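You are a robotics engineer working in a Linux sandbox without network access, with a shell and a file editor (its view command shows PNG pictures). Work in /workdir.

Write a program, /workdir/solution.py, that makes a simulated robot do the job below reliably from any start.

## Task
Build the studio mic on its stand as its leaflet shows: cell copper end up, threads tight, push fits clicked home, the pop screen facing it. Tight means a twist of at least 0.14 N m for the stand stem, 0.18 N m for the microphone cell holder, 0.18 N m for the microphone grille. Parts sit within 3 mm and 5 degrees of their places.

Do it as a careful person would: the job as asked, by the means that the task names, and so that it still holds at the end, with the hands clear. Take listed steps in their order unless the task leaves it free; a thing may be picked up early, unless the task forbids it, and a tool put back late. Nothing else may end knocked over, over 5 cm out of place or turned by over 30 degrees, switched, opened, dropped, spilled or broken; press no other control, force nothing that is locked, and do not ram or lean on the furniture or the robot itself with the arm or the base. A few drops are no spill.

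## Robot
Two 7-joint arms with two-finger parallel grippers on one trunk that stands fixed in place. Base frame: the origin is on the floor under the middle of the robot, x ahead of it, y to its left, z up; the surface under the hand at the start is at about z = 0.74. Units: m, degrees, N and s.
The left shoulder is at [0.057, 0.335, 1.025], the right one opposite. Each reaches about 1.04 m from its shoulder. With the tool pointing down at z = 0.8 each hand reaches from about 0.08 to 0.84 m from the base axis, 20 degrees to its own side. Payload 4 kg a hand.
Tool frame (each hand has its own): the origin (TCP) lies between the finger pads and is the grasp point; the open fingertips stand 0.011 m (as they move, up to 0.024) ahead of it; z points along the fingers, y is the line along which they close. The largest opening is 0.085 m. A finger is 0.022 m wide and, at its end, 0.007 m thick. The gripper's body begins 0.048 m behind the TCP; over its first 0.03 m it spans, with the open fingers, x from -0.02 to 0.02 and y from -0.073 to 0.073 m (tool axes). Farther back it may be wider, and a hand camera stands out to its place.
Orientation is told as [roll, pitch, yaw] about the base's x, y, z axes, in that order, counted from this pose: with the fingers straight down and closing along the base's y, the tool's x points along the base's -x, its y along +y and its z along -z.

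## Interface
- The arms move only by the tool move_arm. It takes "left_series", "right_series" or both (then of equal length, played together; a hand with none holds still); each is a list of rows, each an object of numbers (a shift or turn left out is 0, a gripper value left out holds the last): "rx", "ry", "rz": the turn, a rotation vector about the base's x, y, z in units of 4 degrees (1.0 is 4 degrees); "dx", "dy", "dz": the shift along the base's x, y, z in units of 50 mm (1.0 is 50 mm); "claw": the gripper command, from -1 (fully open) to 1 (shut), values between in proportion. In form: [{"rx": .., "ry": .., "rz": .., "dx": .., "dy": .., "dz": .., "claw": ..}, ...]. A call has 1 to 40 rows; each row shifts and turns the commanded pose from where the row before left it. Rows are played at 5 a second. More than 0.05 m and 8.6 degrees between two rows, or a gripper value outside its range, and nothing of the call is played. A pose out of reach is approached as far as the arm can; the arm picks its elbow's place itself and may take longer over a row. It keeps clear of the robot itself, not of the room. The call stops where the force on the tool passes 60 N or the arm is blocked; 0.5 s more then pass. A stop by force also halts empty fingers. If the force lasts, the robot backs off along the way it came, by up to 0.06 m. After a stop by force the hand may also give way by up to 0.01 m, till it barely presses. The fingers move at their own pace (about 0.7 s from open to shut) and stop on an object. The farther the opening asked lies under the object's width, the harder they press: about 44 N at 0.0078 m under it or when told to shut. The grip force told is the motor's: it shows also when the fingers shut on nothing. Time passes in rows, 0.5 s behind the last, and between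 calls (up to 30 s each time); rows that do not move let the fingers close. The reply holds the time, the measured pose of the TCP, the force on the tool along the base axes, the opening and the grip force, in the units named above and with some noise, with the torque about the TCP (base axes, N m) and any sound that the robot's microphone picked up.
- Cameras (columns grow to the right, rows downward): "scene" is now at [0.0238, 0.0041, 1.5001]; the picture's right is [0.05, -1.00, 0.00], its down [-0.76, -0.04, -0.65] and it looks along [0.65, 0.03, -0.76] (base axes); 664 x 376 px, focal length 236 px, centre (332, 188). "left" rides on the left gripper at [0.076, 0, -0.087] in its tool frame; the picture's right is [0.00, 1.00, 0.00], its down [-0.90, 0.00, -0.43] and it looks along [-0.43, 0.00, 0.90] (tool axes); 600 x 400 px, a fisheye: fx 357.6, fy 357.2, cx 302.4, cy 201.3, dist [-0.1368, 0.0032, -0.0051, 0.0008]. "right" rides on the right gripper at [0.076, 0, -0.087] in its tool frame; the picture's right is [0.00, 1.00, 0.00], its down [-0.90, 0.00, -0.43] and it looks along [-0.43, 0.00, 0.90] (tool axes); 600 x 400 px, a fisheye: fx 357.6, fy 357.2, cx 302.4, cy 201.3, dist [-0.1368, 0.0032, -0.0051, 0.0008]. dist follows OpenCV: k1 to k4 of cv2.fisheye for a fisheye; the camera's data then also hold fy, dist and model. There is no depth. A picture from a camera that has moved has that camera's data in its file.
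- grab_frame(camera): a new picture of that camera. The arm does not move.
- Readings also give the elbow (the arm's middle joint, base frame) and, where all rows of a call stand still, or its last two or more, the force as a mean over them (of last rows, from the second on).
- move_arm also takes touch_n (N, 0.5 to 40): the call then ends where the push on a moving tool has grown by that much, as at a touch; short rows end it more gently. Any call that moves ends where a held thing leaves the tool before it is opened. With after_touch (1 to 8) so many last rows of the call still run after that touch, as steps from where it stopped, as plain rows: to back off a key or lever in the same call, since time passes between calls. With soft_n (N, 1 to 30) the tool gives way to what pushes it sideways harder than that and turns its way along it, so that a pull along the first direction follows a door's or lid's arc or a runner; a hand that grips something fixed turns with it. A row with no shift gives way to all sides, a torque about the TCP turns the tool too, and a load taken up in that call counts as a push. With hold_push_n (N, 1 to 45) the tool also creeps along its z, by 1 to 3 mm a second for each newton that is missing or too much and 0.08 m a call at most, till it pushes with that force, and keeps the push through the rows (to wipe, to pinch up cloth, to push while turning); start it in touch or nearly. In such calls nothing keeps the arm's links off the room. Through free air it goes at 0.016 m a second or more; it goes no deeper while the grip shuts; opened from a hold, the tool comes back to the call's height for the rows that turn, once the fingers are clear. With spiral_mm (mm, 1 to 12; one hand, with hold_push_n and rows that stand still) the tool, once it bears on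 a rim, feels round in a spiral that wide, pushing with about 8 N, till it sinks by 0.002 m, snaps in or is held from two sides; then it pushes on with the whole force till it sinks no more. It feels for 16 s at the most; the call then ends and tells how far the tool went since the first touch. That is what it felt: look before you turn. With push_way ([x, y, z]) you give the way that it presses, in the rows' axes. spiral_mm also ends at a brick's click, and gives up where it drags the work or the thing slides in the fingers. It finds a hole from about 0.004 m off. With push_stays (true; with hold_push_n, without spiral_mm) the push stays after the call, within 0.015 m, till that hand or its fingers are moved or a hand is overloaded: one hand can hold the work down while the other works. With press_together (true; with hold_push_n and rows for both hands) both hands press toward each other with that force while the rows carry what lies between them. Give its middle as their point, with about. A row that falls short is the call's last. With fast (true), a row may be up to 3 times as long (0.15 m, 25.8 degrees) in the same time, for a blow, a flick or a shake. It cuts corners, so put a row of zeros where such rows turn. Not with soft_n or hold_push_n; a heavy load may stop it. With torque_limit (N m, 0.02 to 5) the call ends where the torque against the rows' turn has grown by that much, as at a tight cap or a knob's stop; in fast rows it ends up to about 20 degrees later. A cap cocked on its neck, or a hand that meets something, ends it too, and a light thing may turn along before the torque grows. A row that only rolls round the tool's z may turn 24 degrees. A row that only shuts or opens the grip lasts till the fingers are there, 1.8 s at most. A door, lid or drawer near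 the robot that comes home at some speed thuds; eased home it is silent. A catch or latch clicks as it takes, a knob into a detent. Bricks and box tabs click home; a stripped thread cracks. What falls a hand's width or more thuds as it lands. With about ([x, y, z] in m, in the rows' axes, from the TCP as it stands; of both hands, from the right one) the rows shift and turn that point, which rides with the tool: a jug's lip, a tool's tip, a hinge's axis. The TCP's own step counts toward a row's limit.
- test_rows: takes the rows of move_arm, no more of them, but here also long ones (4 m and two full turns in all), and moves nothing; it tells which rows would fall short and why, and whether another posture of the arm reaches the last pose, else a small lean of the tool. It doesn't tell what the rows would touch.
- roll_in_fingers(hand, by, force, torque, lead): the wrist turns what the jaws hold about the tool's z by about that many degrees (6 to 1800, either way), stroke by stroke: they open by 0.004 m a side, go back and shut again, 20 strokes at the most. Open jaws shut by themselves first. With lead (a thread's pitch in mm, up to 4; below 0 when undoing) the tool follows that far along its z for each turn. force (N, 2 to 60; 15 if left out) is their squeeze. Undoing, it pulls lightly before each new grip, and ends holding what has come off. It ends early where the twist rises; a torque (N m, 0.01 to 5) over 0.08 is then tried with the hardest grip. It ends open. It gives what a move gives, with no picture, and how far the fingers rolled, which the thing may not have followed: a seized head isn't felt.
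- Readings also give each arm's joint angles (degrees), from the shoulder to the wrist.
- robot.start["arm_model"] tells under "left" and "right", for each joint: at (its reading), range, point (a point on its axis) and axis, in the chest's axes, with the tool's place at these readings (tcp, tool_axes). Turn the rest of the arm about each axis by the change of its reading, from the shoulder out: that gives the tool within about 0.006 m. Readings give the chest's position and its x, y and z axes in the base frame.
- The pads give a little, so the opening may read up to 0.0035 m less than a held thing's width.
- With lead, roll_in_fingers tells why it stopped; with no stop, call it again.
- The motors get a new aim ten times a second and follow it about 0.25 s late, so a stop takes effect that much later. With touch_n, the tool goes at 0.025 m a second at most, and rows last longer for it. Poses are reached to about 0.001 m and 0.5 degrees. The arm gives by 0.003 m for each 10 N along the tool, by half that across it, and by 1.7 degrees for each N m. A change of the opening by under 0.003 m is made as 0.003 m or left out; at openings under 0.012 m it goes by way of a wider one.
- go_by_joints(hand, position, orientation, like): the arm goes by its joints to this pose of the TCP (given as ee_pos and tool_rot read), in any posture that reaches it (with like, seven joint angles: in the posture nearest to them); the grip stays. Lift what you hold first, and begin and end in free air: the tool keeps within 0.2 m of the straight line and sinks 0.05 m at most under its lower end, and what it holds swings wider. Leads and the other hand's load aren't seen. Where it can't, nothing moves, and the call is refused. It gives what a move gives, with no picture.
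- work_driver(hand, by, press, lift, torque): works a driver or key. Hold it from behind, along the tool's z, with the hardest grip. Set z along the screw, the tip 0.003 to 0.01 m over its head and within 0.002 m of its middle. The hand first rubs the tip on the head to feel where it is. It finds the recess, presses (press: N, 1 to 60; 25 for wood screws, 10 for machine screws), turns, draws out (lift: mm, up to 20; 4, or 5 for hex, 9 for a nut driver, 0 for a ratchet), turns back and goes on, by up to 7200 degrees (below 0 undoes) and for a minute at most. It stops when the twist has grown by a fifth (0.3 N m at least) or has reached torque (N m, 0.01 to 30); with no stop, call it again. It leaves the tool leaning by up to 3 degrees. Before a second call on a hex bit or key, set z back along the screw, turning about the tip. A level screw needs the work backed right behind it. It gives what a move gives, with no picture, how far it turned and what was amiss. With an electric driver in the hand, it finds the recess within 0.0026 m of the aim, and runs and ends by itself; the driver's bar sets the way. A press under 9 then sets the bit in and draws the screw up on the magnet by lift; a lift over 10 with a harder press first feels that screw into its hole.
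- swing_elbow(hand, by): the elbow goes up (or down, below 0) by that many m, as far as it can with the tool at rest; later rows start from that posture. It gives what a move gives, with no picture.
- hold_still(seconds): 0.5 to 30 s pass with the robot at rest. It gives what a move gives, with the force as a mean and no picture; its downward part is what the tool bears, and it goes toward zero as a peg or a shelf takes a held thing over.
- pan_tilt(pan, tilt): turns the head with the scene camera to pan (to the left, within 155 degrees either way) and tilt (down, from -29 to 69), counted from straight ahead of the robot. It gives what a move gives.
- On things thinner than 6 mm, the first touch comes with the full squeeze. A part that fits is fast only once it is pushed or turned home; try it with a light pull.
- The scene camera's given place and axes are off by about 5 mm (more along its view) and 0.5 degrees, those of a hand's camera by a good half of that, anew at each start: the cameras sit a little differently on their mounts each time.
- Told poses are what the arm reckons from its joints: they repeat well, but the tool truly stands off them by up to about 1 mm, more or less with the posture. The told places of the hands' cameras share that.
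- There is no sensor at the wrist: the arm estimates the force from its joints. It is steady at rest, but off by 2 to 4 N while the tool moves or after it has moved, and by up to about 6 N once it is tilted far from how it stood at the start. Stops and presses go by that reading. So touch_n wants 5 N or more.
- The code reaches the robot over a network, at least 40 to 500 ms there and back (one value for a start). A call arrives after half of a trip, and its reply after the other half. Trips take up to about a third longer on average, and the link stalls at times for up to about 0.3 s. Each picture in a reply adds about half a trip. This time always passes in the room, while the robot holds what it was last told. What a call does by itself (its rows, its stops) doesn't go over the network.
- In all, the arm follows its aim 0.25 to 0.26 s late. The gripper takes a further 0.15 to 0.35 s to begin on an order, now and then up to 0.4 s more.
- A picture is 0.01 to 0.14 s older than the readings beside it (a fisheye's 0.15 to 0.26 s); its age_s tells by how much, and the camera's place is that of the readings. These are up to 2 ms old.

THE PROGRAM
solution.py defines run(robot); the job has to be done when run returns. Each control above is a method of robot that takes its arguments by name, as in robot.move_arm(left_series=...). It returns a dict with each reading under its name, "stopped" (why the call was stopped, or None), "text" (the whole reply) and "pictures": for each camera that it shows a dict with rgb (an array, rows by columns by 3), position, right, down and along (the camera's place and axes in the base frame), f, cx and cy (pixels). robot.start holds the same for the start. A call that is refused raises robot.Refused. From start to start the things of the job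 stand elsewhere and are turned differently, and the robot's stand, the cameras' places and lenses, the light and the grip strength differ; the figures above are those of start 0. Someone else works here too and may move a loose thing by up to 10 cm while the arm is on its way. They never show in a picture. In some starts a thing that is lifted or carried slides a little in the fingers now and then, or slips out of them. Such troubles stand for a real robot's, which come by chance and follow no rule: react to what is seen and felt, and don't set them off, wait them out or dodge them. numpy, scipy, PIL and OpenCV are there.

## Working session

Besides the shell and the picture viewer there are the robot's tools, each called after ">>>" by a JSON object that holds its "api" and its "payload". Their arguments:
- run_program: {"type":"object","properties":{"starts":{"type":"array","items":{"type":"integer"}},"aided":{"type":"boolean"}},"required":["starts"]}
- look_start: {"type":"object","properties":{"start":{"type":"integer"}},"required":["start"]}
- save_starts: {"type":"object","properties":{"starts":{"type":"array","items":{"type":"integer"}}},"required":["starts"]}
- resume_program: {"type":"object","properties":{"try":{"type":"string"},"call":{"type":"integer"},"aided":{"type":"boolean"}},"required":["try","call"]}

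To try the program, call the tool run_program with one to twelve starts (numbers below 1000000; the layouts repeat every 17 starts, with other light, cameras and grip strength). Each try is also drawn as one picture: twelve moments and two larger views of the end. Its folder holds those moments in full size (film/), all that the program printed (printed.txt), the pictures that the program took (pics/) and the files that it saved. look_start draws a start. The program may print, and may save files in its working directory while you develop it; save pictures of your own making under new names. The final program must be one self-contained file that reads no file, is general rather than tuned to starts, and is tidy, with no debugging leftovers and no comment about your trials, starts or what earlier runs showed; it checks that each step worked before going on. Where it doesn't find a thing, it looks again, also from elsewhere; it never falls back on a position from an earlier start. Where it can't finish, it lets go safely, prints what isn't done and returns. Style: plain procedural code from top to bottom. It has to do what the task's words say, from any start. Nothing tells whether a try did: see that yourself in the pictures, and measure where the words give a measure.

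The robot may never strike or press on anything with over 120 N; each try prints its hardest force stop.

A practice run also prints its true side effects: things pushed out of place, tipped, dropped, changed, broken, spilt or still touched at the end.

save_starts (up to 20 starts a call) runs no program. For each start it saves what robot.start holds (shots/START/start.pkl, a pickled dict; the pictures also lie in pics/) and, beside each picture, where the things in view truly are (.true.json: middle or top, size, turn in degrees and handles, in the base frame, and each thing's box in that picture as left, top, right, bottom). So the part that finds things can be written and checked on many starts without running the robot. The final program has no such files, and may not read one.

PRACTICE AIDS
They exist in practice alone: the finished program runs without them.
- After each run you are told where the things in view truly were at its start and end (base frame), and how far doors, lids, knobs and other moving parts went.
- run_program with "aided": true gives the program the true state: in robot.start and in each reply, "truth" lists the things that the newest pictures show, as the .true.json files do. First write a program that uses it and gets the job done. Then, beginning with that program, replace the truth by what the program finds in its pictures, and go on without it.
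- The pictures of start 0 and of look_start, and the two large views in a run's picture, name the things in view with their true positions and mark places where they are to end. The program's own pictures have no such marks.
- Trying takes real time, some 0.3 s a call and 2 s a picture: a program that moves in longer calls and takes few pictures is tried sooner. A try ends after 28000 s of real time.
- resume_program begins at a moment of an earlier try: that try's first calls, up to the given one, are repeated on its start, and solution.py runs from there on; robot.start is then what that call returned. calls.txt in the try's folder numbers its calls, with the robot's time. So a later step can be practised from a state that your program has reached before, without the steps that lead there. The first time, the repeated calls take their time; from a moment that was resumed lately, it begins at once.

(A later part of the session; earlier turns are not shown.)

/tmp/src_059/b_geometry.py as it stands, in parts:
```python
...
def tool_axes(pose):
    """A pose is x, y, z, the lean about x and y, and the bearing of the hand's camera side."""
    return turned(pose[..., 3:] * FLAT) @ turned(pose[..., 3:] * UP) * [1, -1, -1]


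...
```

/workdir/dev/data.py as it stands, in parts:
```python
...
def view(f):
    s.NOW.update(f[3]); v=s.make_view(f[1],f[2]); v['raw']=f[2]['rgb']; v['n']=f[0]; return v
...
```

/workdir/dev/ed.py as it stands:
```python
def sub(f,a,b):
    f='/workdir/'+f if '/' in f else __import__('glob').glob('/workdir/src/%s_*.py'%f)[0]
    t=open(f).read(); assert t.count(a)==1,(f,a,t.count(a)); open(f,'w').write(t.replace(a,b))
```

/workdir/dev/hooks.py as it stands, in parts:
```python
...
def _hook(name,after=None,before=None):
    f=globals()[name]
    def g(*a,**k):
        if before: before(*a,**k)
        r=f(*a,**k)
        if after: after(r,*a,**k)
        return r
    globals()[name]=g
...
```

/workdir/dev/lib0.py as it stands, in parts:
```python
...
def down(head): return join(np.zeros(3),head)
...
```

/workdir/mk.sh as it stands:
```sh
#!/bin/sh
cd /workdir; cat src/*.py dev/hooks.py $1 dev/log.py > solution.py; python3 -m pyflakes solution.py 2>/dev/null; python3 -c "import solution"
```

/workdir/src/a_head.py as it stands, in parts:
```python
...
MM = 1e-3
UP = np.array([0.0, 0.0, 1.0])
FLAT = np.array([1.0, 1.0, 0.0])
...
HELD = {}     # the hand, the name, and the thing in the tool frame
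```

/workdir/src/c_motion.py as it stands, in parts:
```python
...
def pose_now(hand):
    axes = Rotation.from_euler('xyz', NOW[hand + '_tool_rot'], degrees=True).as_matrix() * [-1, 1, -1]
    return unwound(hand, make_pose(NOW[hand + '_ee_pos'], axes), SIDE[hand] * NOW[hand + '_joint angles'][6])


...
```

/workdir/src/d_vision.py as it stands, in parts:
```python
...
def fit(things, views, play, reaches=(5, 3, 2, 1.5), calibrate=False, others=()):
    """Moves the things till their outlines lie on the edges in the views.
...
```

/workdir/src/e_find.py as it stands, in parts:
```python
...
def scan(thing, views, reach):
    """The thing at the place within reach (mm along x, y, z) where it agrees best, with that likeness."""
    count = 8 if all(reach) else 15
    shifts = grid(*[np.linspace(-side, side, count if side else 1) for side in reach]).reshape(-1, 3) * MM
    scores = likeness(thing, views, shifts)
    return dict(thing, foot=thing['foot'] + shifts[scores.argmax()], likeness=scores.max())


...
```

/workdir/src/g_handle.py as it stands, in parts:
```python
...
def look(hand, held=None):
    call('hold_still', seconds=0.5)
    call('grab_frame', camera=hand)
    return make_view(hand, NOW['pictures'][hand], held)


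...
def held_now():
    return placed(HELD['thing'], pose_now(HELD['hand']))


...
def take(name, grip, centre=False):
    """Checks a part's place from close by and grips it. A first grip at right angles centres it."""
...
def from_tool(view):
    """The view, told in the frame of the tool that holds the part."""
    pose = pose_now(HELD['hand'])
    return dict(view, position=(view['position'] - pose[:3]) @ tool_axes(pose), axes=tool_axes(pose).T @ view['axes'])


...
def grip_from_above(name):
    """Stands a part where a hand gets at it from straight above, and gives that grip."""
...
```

>>> {"api": "run_program", "payload": {"starts": [123,120,131,132], "aided": true}}

```text
start 123: the program crashed; ended at 0 s after 0 calls; force stops 0; side effects: none; picture: runs/062_start123/film.png
truly, at the start (base frame, m): microphone stand base middle [0.637, 0.02, 0.755], turned -90.0 degrees; brass spacer middle [0.508, 0.235, 0.744], turned -144.0 degrees; orange rubber damper middle [0.537, -0.155, 0.744], turned -88.0 degrees; copper-topped cell middle [0.442, -0.011, 0.765], turned -128.0 degrees; red trim ring middle [0.679, 0.294, 0.744], turned -179.0 degrees; yellow foam liner middle [0.366, -0.115, 0.754], turned -102.0 degrees; stand stem middle [0.726, -0.088, 0.753], turned -154.0 degrees; microphone cell holder middle [0.409, 0.075, 0.761], turned -103.0 degrees; blue microphone sleeve middle [0.495, 0.13, 0.761], turned -28.0 degrees; microphone preamplifier middle [0.499, 0.028, 0.759], turned 126.0 degrees; microphone capsule middle [0.489, -0.089, 0.751], turned 103.0 degrees; microphone grille middle [0.617, -0.119, 0.763], turned 21.0 degrees; pop screen middle [0.649, 0.203, 0.855], turned -98.0 degrees; brass thumb nut middle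 [0.595, -0.463, 0.895], turned -90.0 degrees; peg board middle [0.646, 0.178, 0.754], turned -98.0 degrees
truly, at the end (base frame, m): microphone stand base middle [0.637, 0.02, 0.755], turned -90.0 degrees; brass spacer middle [0.508, 0.235, 0.744], turned -144.0 degrees; orange rubber damper middle [0.537, -0.155, 0.744], turned -88.0 degrees; copper-topped cell middle [0.442, -0.011, 0.765], turned -128.0 degrees; red trim ring middle [0.679, 0.294, 0.744], turned -179.0 degrees; yellow foam liner middle [0.366, -0.115, 0.754], turned -102.0 degrees; stand stem middle [0.726, -0.088, 0.753], turned -154.0 degrees; microphone cell holder middle [0.409, 0.075, 0.761], turned -103.0 degrees; blue microphone sleeve middle [0.495, 0.13, 0.761], turned -28.0 degrees; microphone preamplifier middle [0.499, 0.028, 0.759], turned 126.0 degrees; microphone capsule middle [0.489, -0.089, 0.751], turned 103.0 degrees; microphone grille middle [0.617, -0.119, 0.763], turned 21.0 degrees; pop screen middle [0.649, 0.203, 0.855], turned -98.0 degrees; brass thumb nut middle [0.595, -0.463, 0.895], turned -90.0 degrees; peg board middle [0.646, 0.178, 0.754], turned -98.0 degrees
Traceback (most recent call last):
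  File "solution.py", line 1742, in <module>
    _hook('sag',lambda r,v:_note(' sag',HELD['name'],'%.1f'%(r*1e3),'ref',_mm(HELD.get('first seen',HELD['thing'])['foot']),'true',_err(HELD['name'],held_now())))
    ~~~~~^^^^^^^^^^^^^^^^^^^^^^^^^^^^^^^^^^^^^^^^^^^^^^^^^^^^^^^^^^^^^^^^^^^^^^^^^^^^^^^^^^^^^^^^^^^^^^^^^^^^^^^^^^^^^^^^^^^^^^^^^^^^^^^^^^^^^^^^^^^^^^^^^^^^^^^^^
  File "solution.py", line 1721, in _hook
    f=globals()[name]
      ~~~~~~~~~^^^^^^
KeyError: 'sag'

start 120: the program crashed; ended at 0 s after 0 calls; force stops 0; side effects: none; picture: runs/062_start120/film.png
truly, at the start (base frame, m): microphone stand base middle [0.696, 0.018, 0.755], turned -175.0 degrees; brass spacer middle [0.508, 0.121, 0.744], turned 94.0 degrees; orange rubber damper middle [0.499, -0.036, 0.744], turned 42.0 degrees; copper-topped cell middle [0.445, 0.071, 0.765], turned 93.0 degrees; red trim ring middle [0.575, 0.335, 0.744], turned -94.0 degrees; yellow foam liner middle [0.473, 0.203, 0.754], turned -74.0 degrees; stand stem middle [0.71, -0.096, 0.753], turned 138.0 degrees; microphone cell holder middle [0.699, -0.175, 0.761], turned -176.0 degrees; blue microphone sleeve middle [0.44, -0.144, 0.761], turned 70.0 degrees; microphone preamplifier middle [0.674, 0.251, 0.759], turned 159.0 degrees; microphone capsule middle [0.584, 0.012, 0.751], turned 110.0 degrees; microphone grille middle [0.38, 0.013, 0.763], turned -143.0 degrees; pop screen middle [0.594, 0.215, 0.855], turned -86.0 degrees; brass thumb nut middle [0.595, -0.463, 0.895], turned -90.0 degrees
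truly, at the end (base frame, m): microphone stand base middle [0.696, 0.018, 0.755], turned -175.0 degrees; brass spacer middle [0.508, 0.121, 0.744], turned 94.0 degrees; orange rubber damper middle [0.499, -0.036, 0.744], turned 42.0 degrees; copper-topped cell middle [0.445, 0.071, 0.765], turned 93.0 degrees; red trim ring middle [0.575, 0.335, 0.744], turned -94.0 degrees; yellow foam liner middle [0.473, 0.203, 0.754], turned -74.0 degrees; stand stem middle [0.71, -0.096, 0.753], turned 138.0 degrees; microphone cell holder middle [0.699, -0.175, 0.761], turned -176.0 degrees; blue microphone sleeve middle [0.44, -0.144, 0.761], turned 70.0 degrees; microphone preamplifier middle [0.674, 0.251, 0.759], turned 159.0 degrees; microphone capsule middle [0.584, 0.012, 0.751], turned 110.0 degrees; microphone grille middle [0.38, 0.013, 0.763], turned -143.0 degrees; pop screen middle [0.594, 0.215, 0.855], turned -86.0 degrees; brass thumb nut middle [0.595, -0.463, 0.895], turned -90.0 degrees
Traceback (most recent call last):
  File "solution.py", line 1742, in <module>
    _hook('sag',lambda r,v:_note(' sag',HELD['name'],'%.1f'%(r*1e3),'ref',_mm(HELD.get('first seen',HELD['thing'])['foot']),'true',_err(HELD['name'],held_now())))
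    ~~~~~^^^^^^^^^^^^^^^^^^^^^^^^^^^^^^^^^^^^^^^^^^^^^^^^^^^^^^^^^^^^^^^^^^^^^^^^^^^^^^^^^^^^^^^^^^^^^^^^^^^^^^^^^^^^^^^^^^^^^^^^^^^^^^^^^^^^^^^^^^^^^^^^^^^^^^^^^
  File "solution.py", line 1721, in _hook
    f=globals()[name]
      ~~~~~~~~~^^^^^^
KeyError: 'sag'

start 131: the program crashed; ended at 0 s after 0 calls; force stops 0; side effects: none; picture: runs/062_start131/film.png
truly, at the start (base frame, m): microphone stand base middle [0.652, -0.036, 0.755], turned -31.0 degrees; brass spacer middle [0.46, 0.083, 0.744], turned -47.0 degrees; orange rubber damper middle [0.744, -0.25, 0.744], turned -147.0 degrees; copper-topped cell middle [0.559, 0.133, 0.765], turned -160.0 degrees; red trim ring middle [0.463, 0.154, 0.744], turned 141.0 degrees; yellow foam liner middle [0.549, -0.178, 0.754], turned -169.0 degrees; stand stem middle [0.633, -0.176, 0.753], turned 175.0 degrees; microphone cell holder middle [0.627, 0.192, 0.761], turned 74.0 degrees; blue microphone sleeve middle [0.508, -0.256, 0.761], turned 115.0 degrees; microphone preamplifier middle [0.425, 0.005, 0.759], turned -142.0 degrees; microphone capsule middle [0.488, 0.016, 0.751], turned -77.0 degrees; microphone grille middle [0.428, -0.113, 0.763], turned -178.0 degrees; pop screen middle [0.709, 0.192, 0.855], turned -87.0 degrees; brass thumb nut middle [0.595, -0.463, 0.895], turned -90.0 degrees; orange tray middle [0.677, -0.35, 0.754], turned -90.0 degrees; valve middle [0.595, -0.51, 0.828], turned -90.0 degrees
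truly, at the end (base frame, m): microphone stand base middle [0.652, -0.036, 0.755], turned -31.0 degrees; brass spacer middle [0.46, 0.083, 0.744], turned -47.0 degrees; orange rubber damper middle [0.744, -0.25, 0.744], turned -147.0 degrees; copper-topped cell middle [0.559, 0.133, 0.765], turned -160.0 degrees; red trim ring middle [0.463, 0.154, 0.744], turned 141.0 degrees; yellow foam liner middle [0.549, -0.178, 0.754], turned -169.0 degrees; stand stem middle [0.633, -0.176, 0.753], turned 175.0 degrees; microphone cell holder middle [0.627, 0.192, 0.761], turned 74.0 degrees; blue microphone sleeve middle [0.508, -0.256, 0.761], turned 115.0 degrees; microphone preamplifier middle [0.425, 0.005, 0.759], turned -142.0 degrees; microphone capsule middle [0.488, 0.016, 0.751], turned -77.0 degrees; microphone grille middle [0.428, -0.113, 0.763], turned -178.0 degrees; pop screen middle [0.709, 0.192, 0.855], turned -87.0 degrees; brass thumb nut middle [0.595, -0.463, 0.895], turned -90.0 degrees; orange tray middle [0.677, -0.35, 0.754], turned -90.0 degrees; valve middle [0.595, -0.51, 0.828], turned -90.0 degrees
Traceback (most recent call last):
  File "solution.py", line 1742, in <module>
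    _hook('sag',lambda r,v:_note(' sag',HELD['name'],'%.1f'%(r*1e3),'ref',_mm(HELD.get('first seen',HELD['thing'])['foot']),'true',_err(HELD['name'],held_now())))
    ~~~~~^^^^^^^^^^^^^^^^^^^^^^^^^^^^^^^^^^^^^^^^^^^^^^^^^^^^^^^^^^^^^^^^^^^^^^^^^^^^^^^^^^^^^^^^^^^^^^^^^^^^^^^^^^^^^^^^^^^^^^^^^^^^^^^^^^^^^^^^^^^^^^^^^^^^^^^^^
  File "solution.py", line 1721, in _hook
    f=globals()[name]
      ~~~~~~~~~^^^^^^
KeyError: 'sag'

start 132: the program crashed; ended at 0 s after 0 calls; force stops 0; side effects: none; picture: runs/062_start132/film.png
truly, at the start (base frame, m): microphone stand base middle [0.618, 0.021, 0.755], turned -94.0 degrees; brass spacer middle [0.384, 0.22, 0.744], turned 0.0 degrees; orange rubber damper middle [0.591, -0.244, 0.744], turned 159.0 degrees; copper-topped cell middle [0.546, -0.076, 0.765], turned 127.0 degrees; red trim ring middle [0.76, 0.306, 0.744], turned 31.0 degrees; yellow foam liner middle [0.701, -0.145, 0.754], turned -69.0 degrees; stand stem middle [0.55, -0.135, 0.753], turned -170.0 degrees; microphone cell holder middle [0.462, -0.041, 0.761], turned -40.0 degrees; blue microphone sleeve middle [0.396, -0.181, 0.761], turned -133.0 degrees; microphone preamplifier middle [0.536, 0.214, 0.759], turned 153.0 degrees; microphone capsule middle [0.718, -0.03, 0.751], turned 156.0 degrees; microphone grille middle [0.623, -0.119, 0.763], turned -118.0 degrees; pop screen middle [0.658, 0.204, 0.855], turned -100.0 degrees; brass thumb nut middle [0.595, -0.463, 0.895], turned -90.0 degrees; peg board middle [0.654, 0.179, 0.754], turned -100.0 degrees
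truly, at the end (base frame, m): microphone stand base middle [0.618, 0.021, 0.755], turned -94.0 degrees; brass spacer middle [0.384, 0.22, 0.744], turned 0.0 degrees; orange rubber damper middle [0.591, -0.244, 0.744], turned 159.0 degrees; copper-topped cell middle [0.546, -0.076, 0.765], turned 127.0 degrees; red trim ring middle [0.76, 0.306, 0.744], turned 31.0 degrees; yellow foam liner middle [0.701, -0.145, 0.754], turned -69.0 degrees; stand stem middle [0.55, -0.135, 0.753], turned -170.0 degrees; microphone cell holder middle [0.462, -0.041, 0.761], turned -40.0 degrees; blue microphone sleeve middle [0.396, -0.181, 0.761], turned -133.0 degrees; microphone preamplifier middle [0.536, 0.214, 0.759], turned 153.0 degrees; microphone capsule middle [0.718, -0.03, 0.751], turned 156.0 degrees; microphone grille middle [0.623, -0.119, 0.763], turned -118.0 degrees; pop screen middle [0.658, 0.204, 0.855], turned -100.0 degrees; brass thumb nut middle [0.595, -0.463, 0.895], turned -90.0 degrees; peg board middle [0.654, 0.179, 0.754], turned -100.0 degrees
Traceback (most recent call last):
  File "solution.py", line 1742, in <module>
    _hook('sag',lambda r,v:_note(' sag',HELD['name'],'%.1f'%(r*1e3),'ref',_mm(HELD.get('first seen',HELD['thing'])['foot']),'true',_err(HELD['name'],held_now())))
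    ~~~~~^^^^^^^^^^^^^^^^^^^^^^^^^^^^^^^^^^^^^^^^^^^^^^^^^^^^^^^^^^^^^^^^^^^^^^^^^^^^^^^^^^^^^^^^^^^^^^^^^^^^^^^^^^^^^^^^^^^^^^^^^^^^^^^^^^^^^^^^^^^^^^^^^^^^^^^^^
  File "solution.py", line 1721, in _hook
    f=globals()[name]
      ~~~~~~~~~^^^^^^
KeyError: 'sag'
```

```bash
cd /workdir && PYTHONPATH=dev python3 - <<'EOF'
from ed import sub
sub('g', '''def check_hold(view):
    """Measures how the part sits in the fingers; tells whether that is still as it was gripped."""
    pose, before = pose_now(HELD['hand']), HELD['thing']
    axes = tool_axes(pose)
    views = [dict(view, position=(view['position'] - pose[:3]) @ axes, axes=axes.T @ view['axes'])]
    firm, slid = dict(before), scan(before, views, np.array([9, 0, 9]))
    fit([firm], views, (0.7, 0.4, 0.01, 0.02, 0.02, 0.02), (4, 3, 2))
''', '''def from_tool(view):
    """The view, told in the frame of the tool that holds the part."""
    pose = pose_now(HELD['hand'])
    return dict(view, position=(view['position'] - pose[:3]) @ tool_axes(pose), axes=tool_axes(pose).T @ view['axes'])


def sag(view):
    """How far the held part has slid out along the fingers since it was first seen in them."""
    views, first = [from_tool(view)], HELD.get('first seen', HELD['thing'])
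    now = scan(dict(first, foot=first['foot'] + UP * 6 * MM), views, 7 * UP)
    fit([now], views, (0.01, 0.4, 3, 0.02, 0.02, 0.02), (4, 3, 2))
    return now['foot'][2] - first['foot'][2]


def check_hold(view):
    """Measures how the part sits in the fingers; tells whether that is still as it was gripped."""
    views, before = [from_tool(view)], HELD['thing']
    firm, slid = dict(before), scan(before, views, np.array([9, 0, 9]))
    fit([firm], views, GRIPPED, (4, 3, 2))
''')
sub('g', '''    take(name, grip_from_above(name), centre=True)
''', '''    take(name, grip_from_above(name), centre=True)
    HELD['first seen'] = dict(HELD['thing'])
    fit([HELD['first seen']], [from_tool(look(HELD['hand']))], GRIPPED, (4, 3, 2))
''')
sub('a', '''LOOSE = (5, 5, 5, 8, 8, 8)                 # the same for a thing that may lean on another
''', '''LOOSE = (5, 5, 5, 8, 8, 8)                 # the same for a thing that may lean on another
GRIPPED = (0.7, 0.4, 0.01, 0.02, 0.02, 0.02)
''')
sub('h', "        if check_hold(view) or not tries_left:", "        if sag(view) < 2 * MM and check_hold(view) or not tries_left:")
sub('h', '''                return
        top = top * FLAT + held_now()['foot'] * UP
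''', '''                return
        slid = sag(look(hand))
        if slid > MM and held_now()['foot'][2] - slid < deep_enough:
            return
        if slid > 4 * MM:
            raise RuntimeError(f'the {HELD["name"]} has slid in the fingers')
        top = top * FLAT + held_now()['foot'] * UP
''')
sub('h', 'elif 5.35 <= depth < 8.5:', 'elif 5.35 <= depth < 7:')
sub('h', "in_sleeve = held_now()['foot'][2]", "in_sleeve = pose_now(HELD['hand'])[2]")
sub('g', "gives the height of its foot, as the hand reckons it.", "gives the height of the hand as the part touches down.")
sub('g', "    thing = held_now()\n    axis, height", "    thing, touchdown = held_now(), pose_now(hand)[2]\n    axis, height")
sub('g', "    return thing['foot'][2]\n", "    return touchdown\n")
EOF
grep -c "_hook('sag'" dev/hooks.py; cat /tmp/probe.py; ./mk.sh /tmp/probe.py && echo built; grep -n "sag(" src/*.py
```

```text
1
_fi=feel_in
def feel_in(*a):
    _fi(*a); _note('SEATED'); sag(look(HELD['hand']))
built
src/g_handle.py:170:def sag(view):
src/h_job.py:30:        if sag(view) < 2 * MM and check_hold(view) or not tries_left:
src/h_job.py:56:        slid = sag(look(hand))
```

>>> {"api": "run_program", "payload": {"starts": [123,120,131,132], "aided": true}}

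```text
start 123: the program ran to its end; ended at 1925 s after 990 calls; force stops 0; side effects: none; picture: runs/063_start123/film.png
truly, at the start (base frame, m): microphone stand base middle [0.637, 0.02, 0.755], turned -90.0 degrees; brass spacer middle [0.508, 0.235, 0.744], turned -144.0 degrees; orange rubber damper middle [0.537, -0.155, 0.744], turned -88.0 degrees; copper-topped cell middle [0.442, -0.011, 0.765], turned -128.0 degrees; red trim ring middle [0.679, 0.294, 0.744], turned -179.0 degrees; yellow foam liner middle [0.366, -0.115, 0.754], turned -102.0 degrees; stand stem middle [0.726, -0.088, 0.753], turned -154.0 degrees; microphone cell holder middle [0.409, 0.075, 0.761], turned -103.0 degrees; blue microphone sleeve middle [0.495, 0.13, 0.761], turned -28.0 degrees; microphone preamplifier middle [0.499, 0.028, 0.759], turned 126.0 degrees; microphone capsule middle [0.489, -0.089, 0.751], turned 103.0 degrees; microphone grille middle [0.617, -0.119, 0.763], turned 21.0 degrees; pop screen middle [0.649, 0.203, 0.855], turned -98.0 degrees; brass thumb nut middle [0.595, -0.463, 0.895], turned -90.0 degrees; peg board middle [0.646, 0.178, 0.754], turned -98.0 degrees
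truly, at the end (base frame, m): microphone stand base middle [0.606, 0.011, 0.755], turned -90.0 degrees; orange rubber damper middle [0.606, 0.012, 0.792], turned -74.0 degrees; red trim ring middle [0.533, 0.043, 0.767], turned -33.0 degrees; yellow foam liner middle [0.366, -0.115, 0.754], turned -102.0 degrees; stand stem middle [0.606, 0.011, 0.782], turned 35.0 degrees; microphone cell holder middle [0.606, 0.011, 0.826], turned 46.0 degrees; blue microphone sleeve middle [0.606, 0.011, 0.847], turned -98.0 degrees; microphone preamplifier middle [0.53, 0.041, 0.764], turned -44.0 degrees; microphone capsule middle [0.545, 0.055, 0.773], turned -55.0 degrees; microphone grille middle [0.617, -0.119, 0.763], turned 21.0 degrees; pop screen middle [0.649, 0.203, 0.855], turned -98.0 degrees; brass thumb nut middle [0.595, -0.463, 0.895], turned -90.0 degrees; valve guard middle [0.595, -0.56, 0.881], turned -90.0 degrees; valve middle [0.595, -0.51, 0.828], turned -90.0 degrees; valve middle [0.595, -0.56, 0.828], turned -90.0 degrees; brass thumb nut middle [0.595, -0.657, 0.895], turned -90.0 degrees
the preamp sinks 4.6 mm into the sleeve
ring: the ring is neither to be seen nor on the stand
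ring: the ring is neither to be seen nor on the stand
ring: the ring is neither to be seen nor on the stand
ring: the ring is neither to be seen nor on the stand
ring: the ring is neither to be seen nor on the stand
ring: the ring is neither to be seen nor on the stand
not fitted: ring, liner, grille, screen

start 120: the program ran to its end; ended at 1779 s after 1056 calls; force stops 0; side effects: none; picture: runs/063_start120/film.png
truly, at the start (base frame, m): microphone stand base middle [0.696, 0.018, 0.755], turned -175.0 degrees; brass spacer middle [0.508, 0.121, 0.744], turned 94.0 degrees; orange rubber damper middle [0.499, -0.036, 0.744], turned 42.0 degrees; copper-topped cell middle [0.445, 0.071, 0.765], turned 93.0 degrees; red trim ring middle [0.575, 0.335, 0.744], turned -94.0 degrees; yellow foam liner middle [0.473, 0.203, 0.754], turned -74.0 degrees; stand stem middle [0.71, -0.096, 0.753], turned 138.0 degrees; microphone cell holder middle [0.699, -0.175, 0.761], turned -176.0 degrees; blue microphone sleeve middle [0.44, -0.144, 0.761], turned 70.0 degrees; microphone preamplifier middle [0.674, 0.251, 0.759], turned 159.0 degrees; microphone capsule middle [0.584, 0.012, 0.751], turned 110.0 degrees; microphone grille middle [0.38, 0.013, 0.763], turned -143.0 degrees; pop screen middle [0.594, 0.215, 0.855], turned -86.0 degrees; brass thumb nut middle [0.595, -0.463, 0.895], turned -90.0 degrees
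truly, at the end (base frame, m): microphone stand base middle [0.611, 0.02, 0.755], turned -167.0 degrees; orange rubber damper middle [0.612, 0.02, 0.792], turned 40.0 degrees; red trim ring middle [0.615, 0.031, 0.901], turned -104.0 degrees; yellow foam liner middle [0.473, 0.203, 0.754], turned -74.0 degrees; stand stem middle [0.611, 0.02, 0.782], turned -61.0 degrees; microphone cell holder middle [0.611, 0.02, 0.826], turned 12.0 degrees; blue microphone sleeve middle [0.611, 0.02, 0.847], turned -56.0 degrees; microphone preamplifier middle [0.612, 0.024, 0.896], turned 132.0 degrees; microphone capsule middle [0.616, 0.038, 0.912], turned 129.0 degrees; microphone grille middle [0.38, 0.013, 0.763], turned -143.0 degrees; pop screen middle [0.594, 0.215, 0.855], turned -86.0 degrees; brass thumb nut middle [0.595, -0.463, 0.895], turned -90.0 degrees; valve guard middle [0.595, -0.56, 0.881], turned -90.0 degrees; valve middle [0.595, -0.51, 0.828], turned -90.0 degrees; valve middle [0.595, -0.56, 0.828], turned -90.0 degrees; brass thumb nut middle [0.595, -0.657, 0.895], turned -90.0 degrees
the preamp sinks 4.6 mm into the sleeve
ring: it slipped out of the fingers
ring: the ring is not home
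ring: the ring is not where it was
ring: the ring is not where it was
ring: the ring is not where it was
ring: the ring is not where it was
not fitted: ring, liner, grille, screen

start 131: the program ran to its end; ended at 2486 s after 1285 calls; force stops 0; side effects: none; picture: runs/063_start131/film.png
truly, at the start (base frame, m): microphone stand base middle [0.652, -0.036, 0.755], turned -31.0 degrees; brass spacer middle [0.46, 0.083, 0.744], turned -47.0 degrees; orange rubber damper middle [0.744, -0.25, 0.744], turned -147.0 degrees; copper-topped cell middle [0.559, 0.133, 0.765], turned -160.0 degrees; red trim ring middle [0.463, 0.154, 0.744], turned 141.0 degrees; yellow foam liner middle [0.549, -0.178, 0.754], turned -169.0 degrees; stand stem middle [0.633, -0.176, 0.753], turned 175.0 degrees; microphone cell holder middle [0.627, 0.192, 0.761], turned 74.0 degrees; blue microphone sleeve middle [0.508, -0.256, 0.761], turned 115.0 degrees; microphone preamplifier middle [0.425, 0.005, 0.759], turned -142.0 degrees; microphone capsule middle [0.488, 0.016, 0.751], turned -77.0 degrees; microphone grille middle [0.428, -0.113, 0.763], turned -178.0 degrees; pop screen middle [0.709, 0.192, 0.855], turned -87.0 degrees; brass thumb nut middle [0.595, -0.463, 0.895], turned -90.0 degrees; orange tray middle [0.677, -0.35, 0.754], turned -90.0 degrees; valve middle [0.595, -0.51, 0.828], turned -90.0 degrees
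truly, at the end (base frame, m): microphone stand base middle [0.607, -0.006, 0.755], turned -33.0 degrees; red trim ring middle [0.607, -0.006, 0.89], turned -58.0 degrees; stand stem middle [0.607, -0.006, 0.782], turned 50.0 degrees; microphone cell holder middle [0.607, -0.006, 0.826], turned -113.0 degrees; blue microphone sleeve middle [0.607, -0.006, 0.847], turned -176.0 degrees; microphone preamplifier middle [0.607, -0.006, 0.893], turned -18.0 degrees; microphone grille middle [0.607, -0.006, 0.918], turned 31.0 degrees; pop screen middle [0.582, -0.045, 0.861], turned -31.0 degrees; brass thumb nut middle [0.595, -0.463, 0.895], turned -90.0 degrees; valve guard middle [0.595, -0.56, 0.881], turned -90.0 degrees; valve middle [0.595, -0.51, 0.828], turned -90.0 degrees; valve middle [0.595, -0.56, 0.828], turned -90.0 degrees; brass thumb nut middle [0.595, -0.657, 0.895], turned -90.0 degrees; valve middle [0.595, -0.61, 0.828], turned -90.0 degrees; valve amplifier volume knob middle [0.55, -0.648, 0.767], turned to 0.0 degrees (shut -135.0, open 135.0); valve amplifier middle [0.627, -0.56, 0.82], turned -90.0 degrees
truly, parts that move: valve amplifier volume knob turns from -135 (shut) to 135 (open) degrees: 0 at the start, 0 to 0 on the way, 0 at the end
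spacer: it slipped out of the fingers
the preamp sinks 5.8 mm into the sleeve
the preamp sinks 4.5 mm into the sleeve
sleeve: it slipped out of the fingers
the preamp sinks 4.4 mm into the sleeve
screen: it slipped out of the fingers
screen: it slipped out of the fingers
the microphone is built

start 132: the program ran to its end; ended at 925 s after 434 calls; force stops 0; side effects: none; picture: runs/063_start132/film.png
truly, at the start (base frame, m): microphone stand base middle [0.618, 0.021, 0.755], turned -94.0 degrees; brass spacer middle [0.384, 0.22, 0.744], turned 0.0 degrees; orange rubber damper middle [0.591, -0.244, 0.744], turned 159.0 degrees; copper-topped cell middle [0.546, -0.076, 0.765], turned 127.0 degrees; red trim ring middle [0.76, 0.306, 0.744], turned 31.0 degrees; yellow foam liner middle [0.701, -0.145, 0.754], turned -69.0 degrees; stand stem middle [0.55, -0.135, 0.753], turned -170.0 degrees; microphone cell holder middle [0.462, -0.041, 0.761], turned -40.0 degrees; blue microphone sleeve middle [0.396, -0.181, 0.761], turned -133.0 degrees; microphone preamplifier middle [0.536, 0.214, 0.759], turned 153.0 degrees; microphone capsule middle [0.718, -0.03, 0.751], turned 156.0 degrees; microphone grille middle [0.623, -0.119, 0.763], turned -118.0 degrees; pop screen middle [0.658, 0.204, 0.855], turned -100.0 degrees; brass thumb nut middle [0.595, -0.463, 0.895], turned -90.0 degrees; peg board middle [0.654, 0.179, 0.754], turned -100.0 degrees
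truly, at the end (base frame, m): microphone stand base middle [0.608, 0.014, 0.755], turned -94.0 degrees; brass spacer middle [0.384, 0.22, 0.744], turned 0.0 degrees; orange rubber damper middle [0.591, -0.244, 0.744], turned 159.0 degrees; copper-topped cell middle [0.546, -0.076, 0.765], turned 127.0 degrees; red trim ring middle [0.76, 0.306, 0.744], turned 31.0 degrees; yellow foam liner middle [0.701, -0.145, 0.754], turned -69.0 degrees; stand stem middle [0.234, 0.035, 0.764], turned 26.0 degrees; microphone cell holder middle [0.462, -0.041, 0.761], turned -40.0 degrees; blue microphone sleeve middle [0.396, -0.181, 0.761], turned -133.0 degrees; microphone preamplifier middle [0.536, 0.214, 0.759], turned 153.0 degrees; microphone capsule middle [0.718, -0.03, 0.751], turned 156.0 degrees; microphone grille middle [0.623, -0.119, 0.763], turned -118.0 degrees; pop screen middle [0.658, 0.204, 0.855], turned -100.0 degrees; brass thumb nut middle [0.595, -0.463, 0.895], turned -90.0 degrees; valve guard middle [0.595, -0.56, 0.881], turned -90.0 degrees; valve middle [0.595, -0.51, 0.828], turned -90.0 degrees
stem: the stem is not where it was
stem: the stem is neither to be seen nor on the stand
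stem: the stem is neither to be seen nor on the stand
stem: the stem is neither to be seen nor on the stand
stem: the stem is neither to be seen nor on the stand
stem: the stem is neither to be seen nor on the stand
not fitted: stem, spacer, damper, holder, cell, sleeve, preamp, capsule, ring, liner, grille, screen
```

```bash
cd /workdir; for s in 123 120; do echo == $s; sed -n '/STEP preamp/,$p' runs/063_start$s/notes.txt | cut -c1-110 | head -44; done; echo == 132; head -24 runs/063_start132/notes.txt | cut -c1-110
```

```text
== 123
463 1009 STEP preamp
463 1009 take preamp left [0.0, -0.0, -50.0] c2.1
468 1015  confirm preamp True 0.71 [-0.9,0.9,-0.5] tilt0.0
490 1047  sag preamp 0.7 ref [-1.6,0.1,36.3] true [0.6,-0.4,-0.4] tilt0.0
490 1047  hold preamp True 0.73 [-1.0,0.2,36.3] [-0.3,-0.0,-0.4] tilt0.0
490 1047  confirm base True 0.74 [0.2,0.6,-0.0] tilt0.0 yaw-90
490 1047 lineup preamp relerr [0.5,0.4] crown-whole [-0.1,-0.1]
495 1053 in preamp [0.0,-0.0,135.6]
495 1053 SEATED
497 1054  sag preamp -0.0 ref [-1.6,0.1,36.3] true [-0.8,0.4,-0.8] tilt0.0
502 1064 top preamp -0.5 LOOSE
510 1085 top preamp -1.8 
511 1086 STEP capsule
511 1086 take capsule right [0.0, -0.0, 30.0] c1.8
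516 1097  confirm capsule True 0.83 [0.7,-0.0,0.0] tilt0.0
536 1128  sag capsule -0.0 ref [0.7,0.2,30.8] true [0.2,-1.1,0.4] tilt0.0
536 1128  hold capsule True 0.77 [0.7,-0.1,30.8] [0.7,-0.7,0.4] tilt0.0
536 1128  confirm base True 0.81 [1.2,0.5,-0.0] tilt0.0 yaw-90
536 1128 lineup capsule relerr [0.2,1.1] crown-whole [-0.3,-0.1]
541 1134 in capsule [0.0,-0.1,166.0]
541 1134 SEATED
543 1136  sag capsule 0.4 ref [0.7,0.2,30.8] true [0.0,-0.8,0.0] tilt0.0
548 1144 top capsule 0.2 LOOSE
556 1166 top capsule -0.8 
557 1167 STEP ring
557 1167 take ring left [0.0, -0.0, -0.0] c4.8
565 1182  confirm ring True 0.83 [-0.8,1.0,0.0] tilt0.0
581 1204  sag ring 5.2 ref [-0.3,-0.2,23.4] true [0.4,-0.0,-0.3] tilt0.0
585 1209  hold ring True 0.57 [-0.9,-0.0,23.4] [-0.9,0.5,-0.5] tilt0.0
589 1219 put () 0.7631
589 1219 take ring right [0.0, -0.0, 40.0] c1.8
594 1230  confirm ring True 0.87 [0.3,0.3,0.0] tilt0.0
620 1268  sag ring -0.8 ref [0.0,0.1,23.4] true [0.2,-1.0,0.3] tilt0.0
620 1268  hold ring True 0.68 [-0.2,-0.1,23.4] [-0.0,-1.0,0.3] tilt0.0
620 1268  confirm base True 0.79 [1.1,0.5,-0.0] tilt0.0 yaw-90
620 1268 lineup ring relerr [0.9,1.5] crown-whole [-0.2,-0.1]
625 1276 in ring [-0.2,-0.4,163.2]
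625 1276 SEATED
627 1277  sag ring -0.6 ref [0.0,0.1,23.4] true [-0.4,-0.9,0.2] tilt0.0
632 1288 top ring 15.7 
639 1304 top ring 20.0 LOOSE
655 1356 PRINT ring: the ring is neither to be seen nor on the stand
700 1419 survey missing ['ring', 'fallen disc']
709 1444 PRINT ring: the ring is neither to be seen nor on the stand
== 120
535 1025 STEP preamp
535 1025 take preamp left [0.0, -0.0, -50.0] c1.8
541 1036  confirm preamp True 0.66 [0.3,0.3,-0.5] tilt0.0
561 1061  sag preamp -0.3 ref [-0.4,-0.1,36.4] true [-0.2,0.8,-1.3] tilt0.0
561 1061  hold preamp True 0.73 [-0.5,-0.1,36.4] [-0.6,1.1,-1.3] tilt0.0
561 1061  confirm base True 0.74 [0.8,1.0,-0.0] tilt0.0 yaw-165
561 1061 lineup preamp relerr [1.2,-0.1] crown-whole [-0.1,-0.1]
569 1069  sag preamp 0.0 ref [-0.4,-0.1,36.4] true [-0.6,0.9,-1.2] tilt1.0
576 1076  sag preamp -0.1 ref [-0.4,-0.1,36.4] true [-0.1,0.8,-0.6] tilt1.0
581 1082 in preamp [-0.1,0.4,135.4]
581 1082 SEATED
583 1083  sag preamp 0.1 ref [-0.4,-0.1,36.4] true [-0.5,1.4,-1.1] tilt0.0
588 1091 top preamp -0.5 LOOSE
596 1111 top preamp -1.6 
597 1112 STEP capsule
597 1112 take capsule left [0.0, -0.0, -60.0] c1.8
603 1120  confirm capsule True 0.86 [0.3,1.0,0.0] tilt0.0
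622 1146  sag capsule 1.5 ref [-0.4,0.0,31.9] true [-0.5,0.4,-0.2] tilt0.0
622 1146  hold capsule True 0.81 [0.4,-0.2,31.9] [-0.1,0.4,-0.2] tilt0.0
622 1146  confirm base True 0.81 [1.1,0.9,-0.0] tilt0.0 yaw-165
622 1146 lineup capsule relerr [1.2,0.4] crown-whole [-0.0,-0.1]
627 1152 in capsule [-0.3,-0.1,165.9]
627 1152 SEATED
629 1153  sag capsule 1.4 ref [-0.4,0.0,31.9] true [-0.2,0.6,-0.1] tilt0.0
634 1160 top capsule -0.6 LOOSE
643 1185 top capsule -1.8 
644 1185 STEP ring
644 1185 take ring left [0.0, -0.0, -20.0] c1.9
651 1194  confirm ring True 0.68 [0.6,1.1,0.0] tilt0.0
677 1227  sag ring 4.8 ref [-0.2,-0.1,24.6] true [-1.1,-0.3,62.6] tilt18.0
678 1228 PRINT ring: it slipped out of the fingers
722 1286 survey missing ['ring', 'fallen disc']
729 1305 top ring 8.1 
735 1315 top ring 7.9 
742 1331 top ring 3.6 
754 1351 top ring 7.5 LOOSE
769 1382 top ring 30.9 LOOSE
770 1383 PRINT ring: the ring is not home
816 1442 survey missing ['ring', 'fallen disc']
826 1461 top ring 29.0 LOOSE
827 1462 take ring left [0.0, -0.0, 0.0] c2.1
831 1466  confirm ring False 0.05 [-3.3,-9.2,18.0] tilt62.0
831 1466 PRINT ring: the ring is not where it was
877 1524 survey missing ['ring', 'fallen disc']
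== 132
0 0 STEP survey
47 86 survey missing ['fallen disc']
47 86 STEP base
47 86 take base left [-0.0, 0.0, -30.0] c2.1
53 121  confirm base True 0.83 [-0.4,-0.2,-0.0] tilt0.0 yaw-94
66 143  confirm base True 0.78 [-0.2,-0.3,-0.0] tilt0.0 yaw-94
66 143 STEP stem
66 143 take stem left [15.0, -43.0, 6.0] c7.3
74 156  confirm stem True 0.86 [-0.4,-0.5,-0.0] tilt90.0
90 182  hold stem True 0.77 [6.9,-0.2,33.0] [0.6,0.2,1.2] tilt1.0
94 192 put (True,) 0.7693
94 192 take stem right [0.0, -0.0, 50.0] c2.2
103 209  confirm stem False 0.00 [90.5,-18.1,0.0] tilt0.0
103 209 PRINT stem: the stem is not where it was
146 284 survey missing ['stem', 'fallen disc']
153 319 PRINT stem: the stem is neither to be seen nor on the stand
199 402 survey missing ['stem', 'fallen disc']
210 441 PRINT stem: the stem is neither to be seen nor on the stand
256 524 survey missing ['stem', 'fallen disc']
265 561 PRINT stem: the stem is neither to be seen nor on the stand
315 651 survey missing ['stem', 'fallen disc']
325 688 PRINT stem: the stem is neither to be seen nor on the stand
371 774 survey missing ['stem', 'fallen disc']
383 816 PRINT stem: the stem is neither to be seen nor on the stand
```

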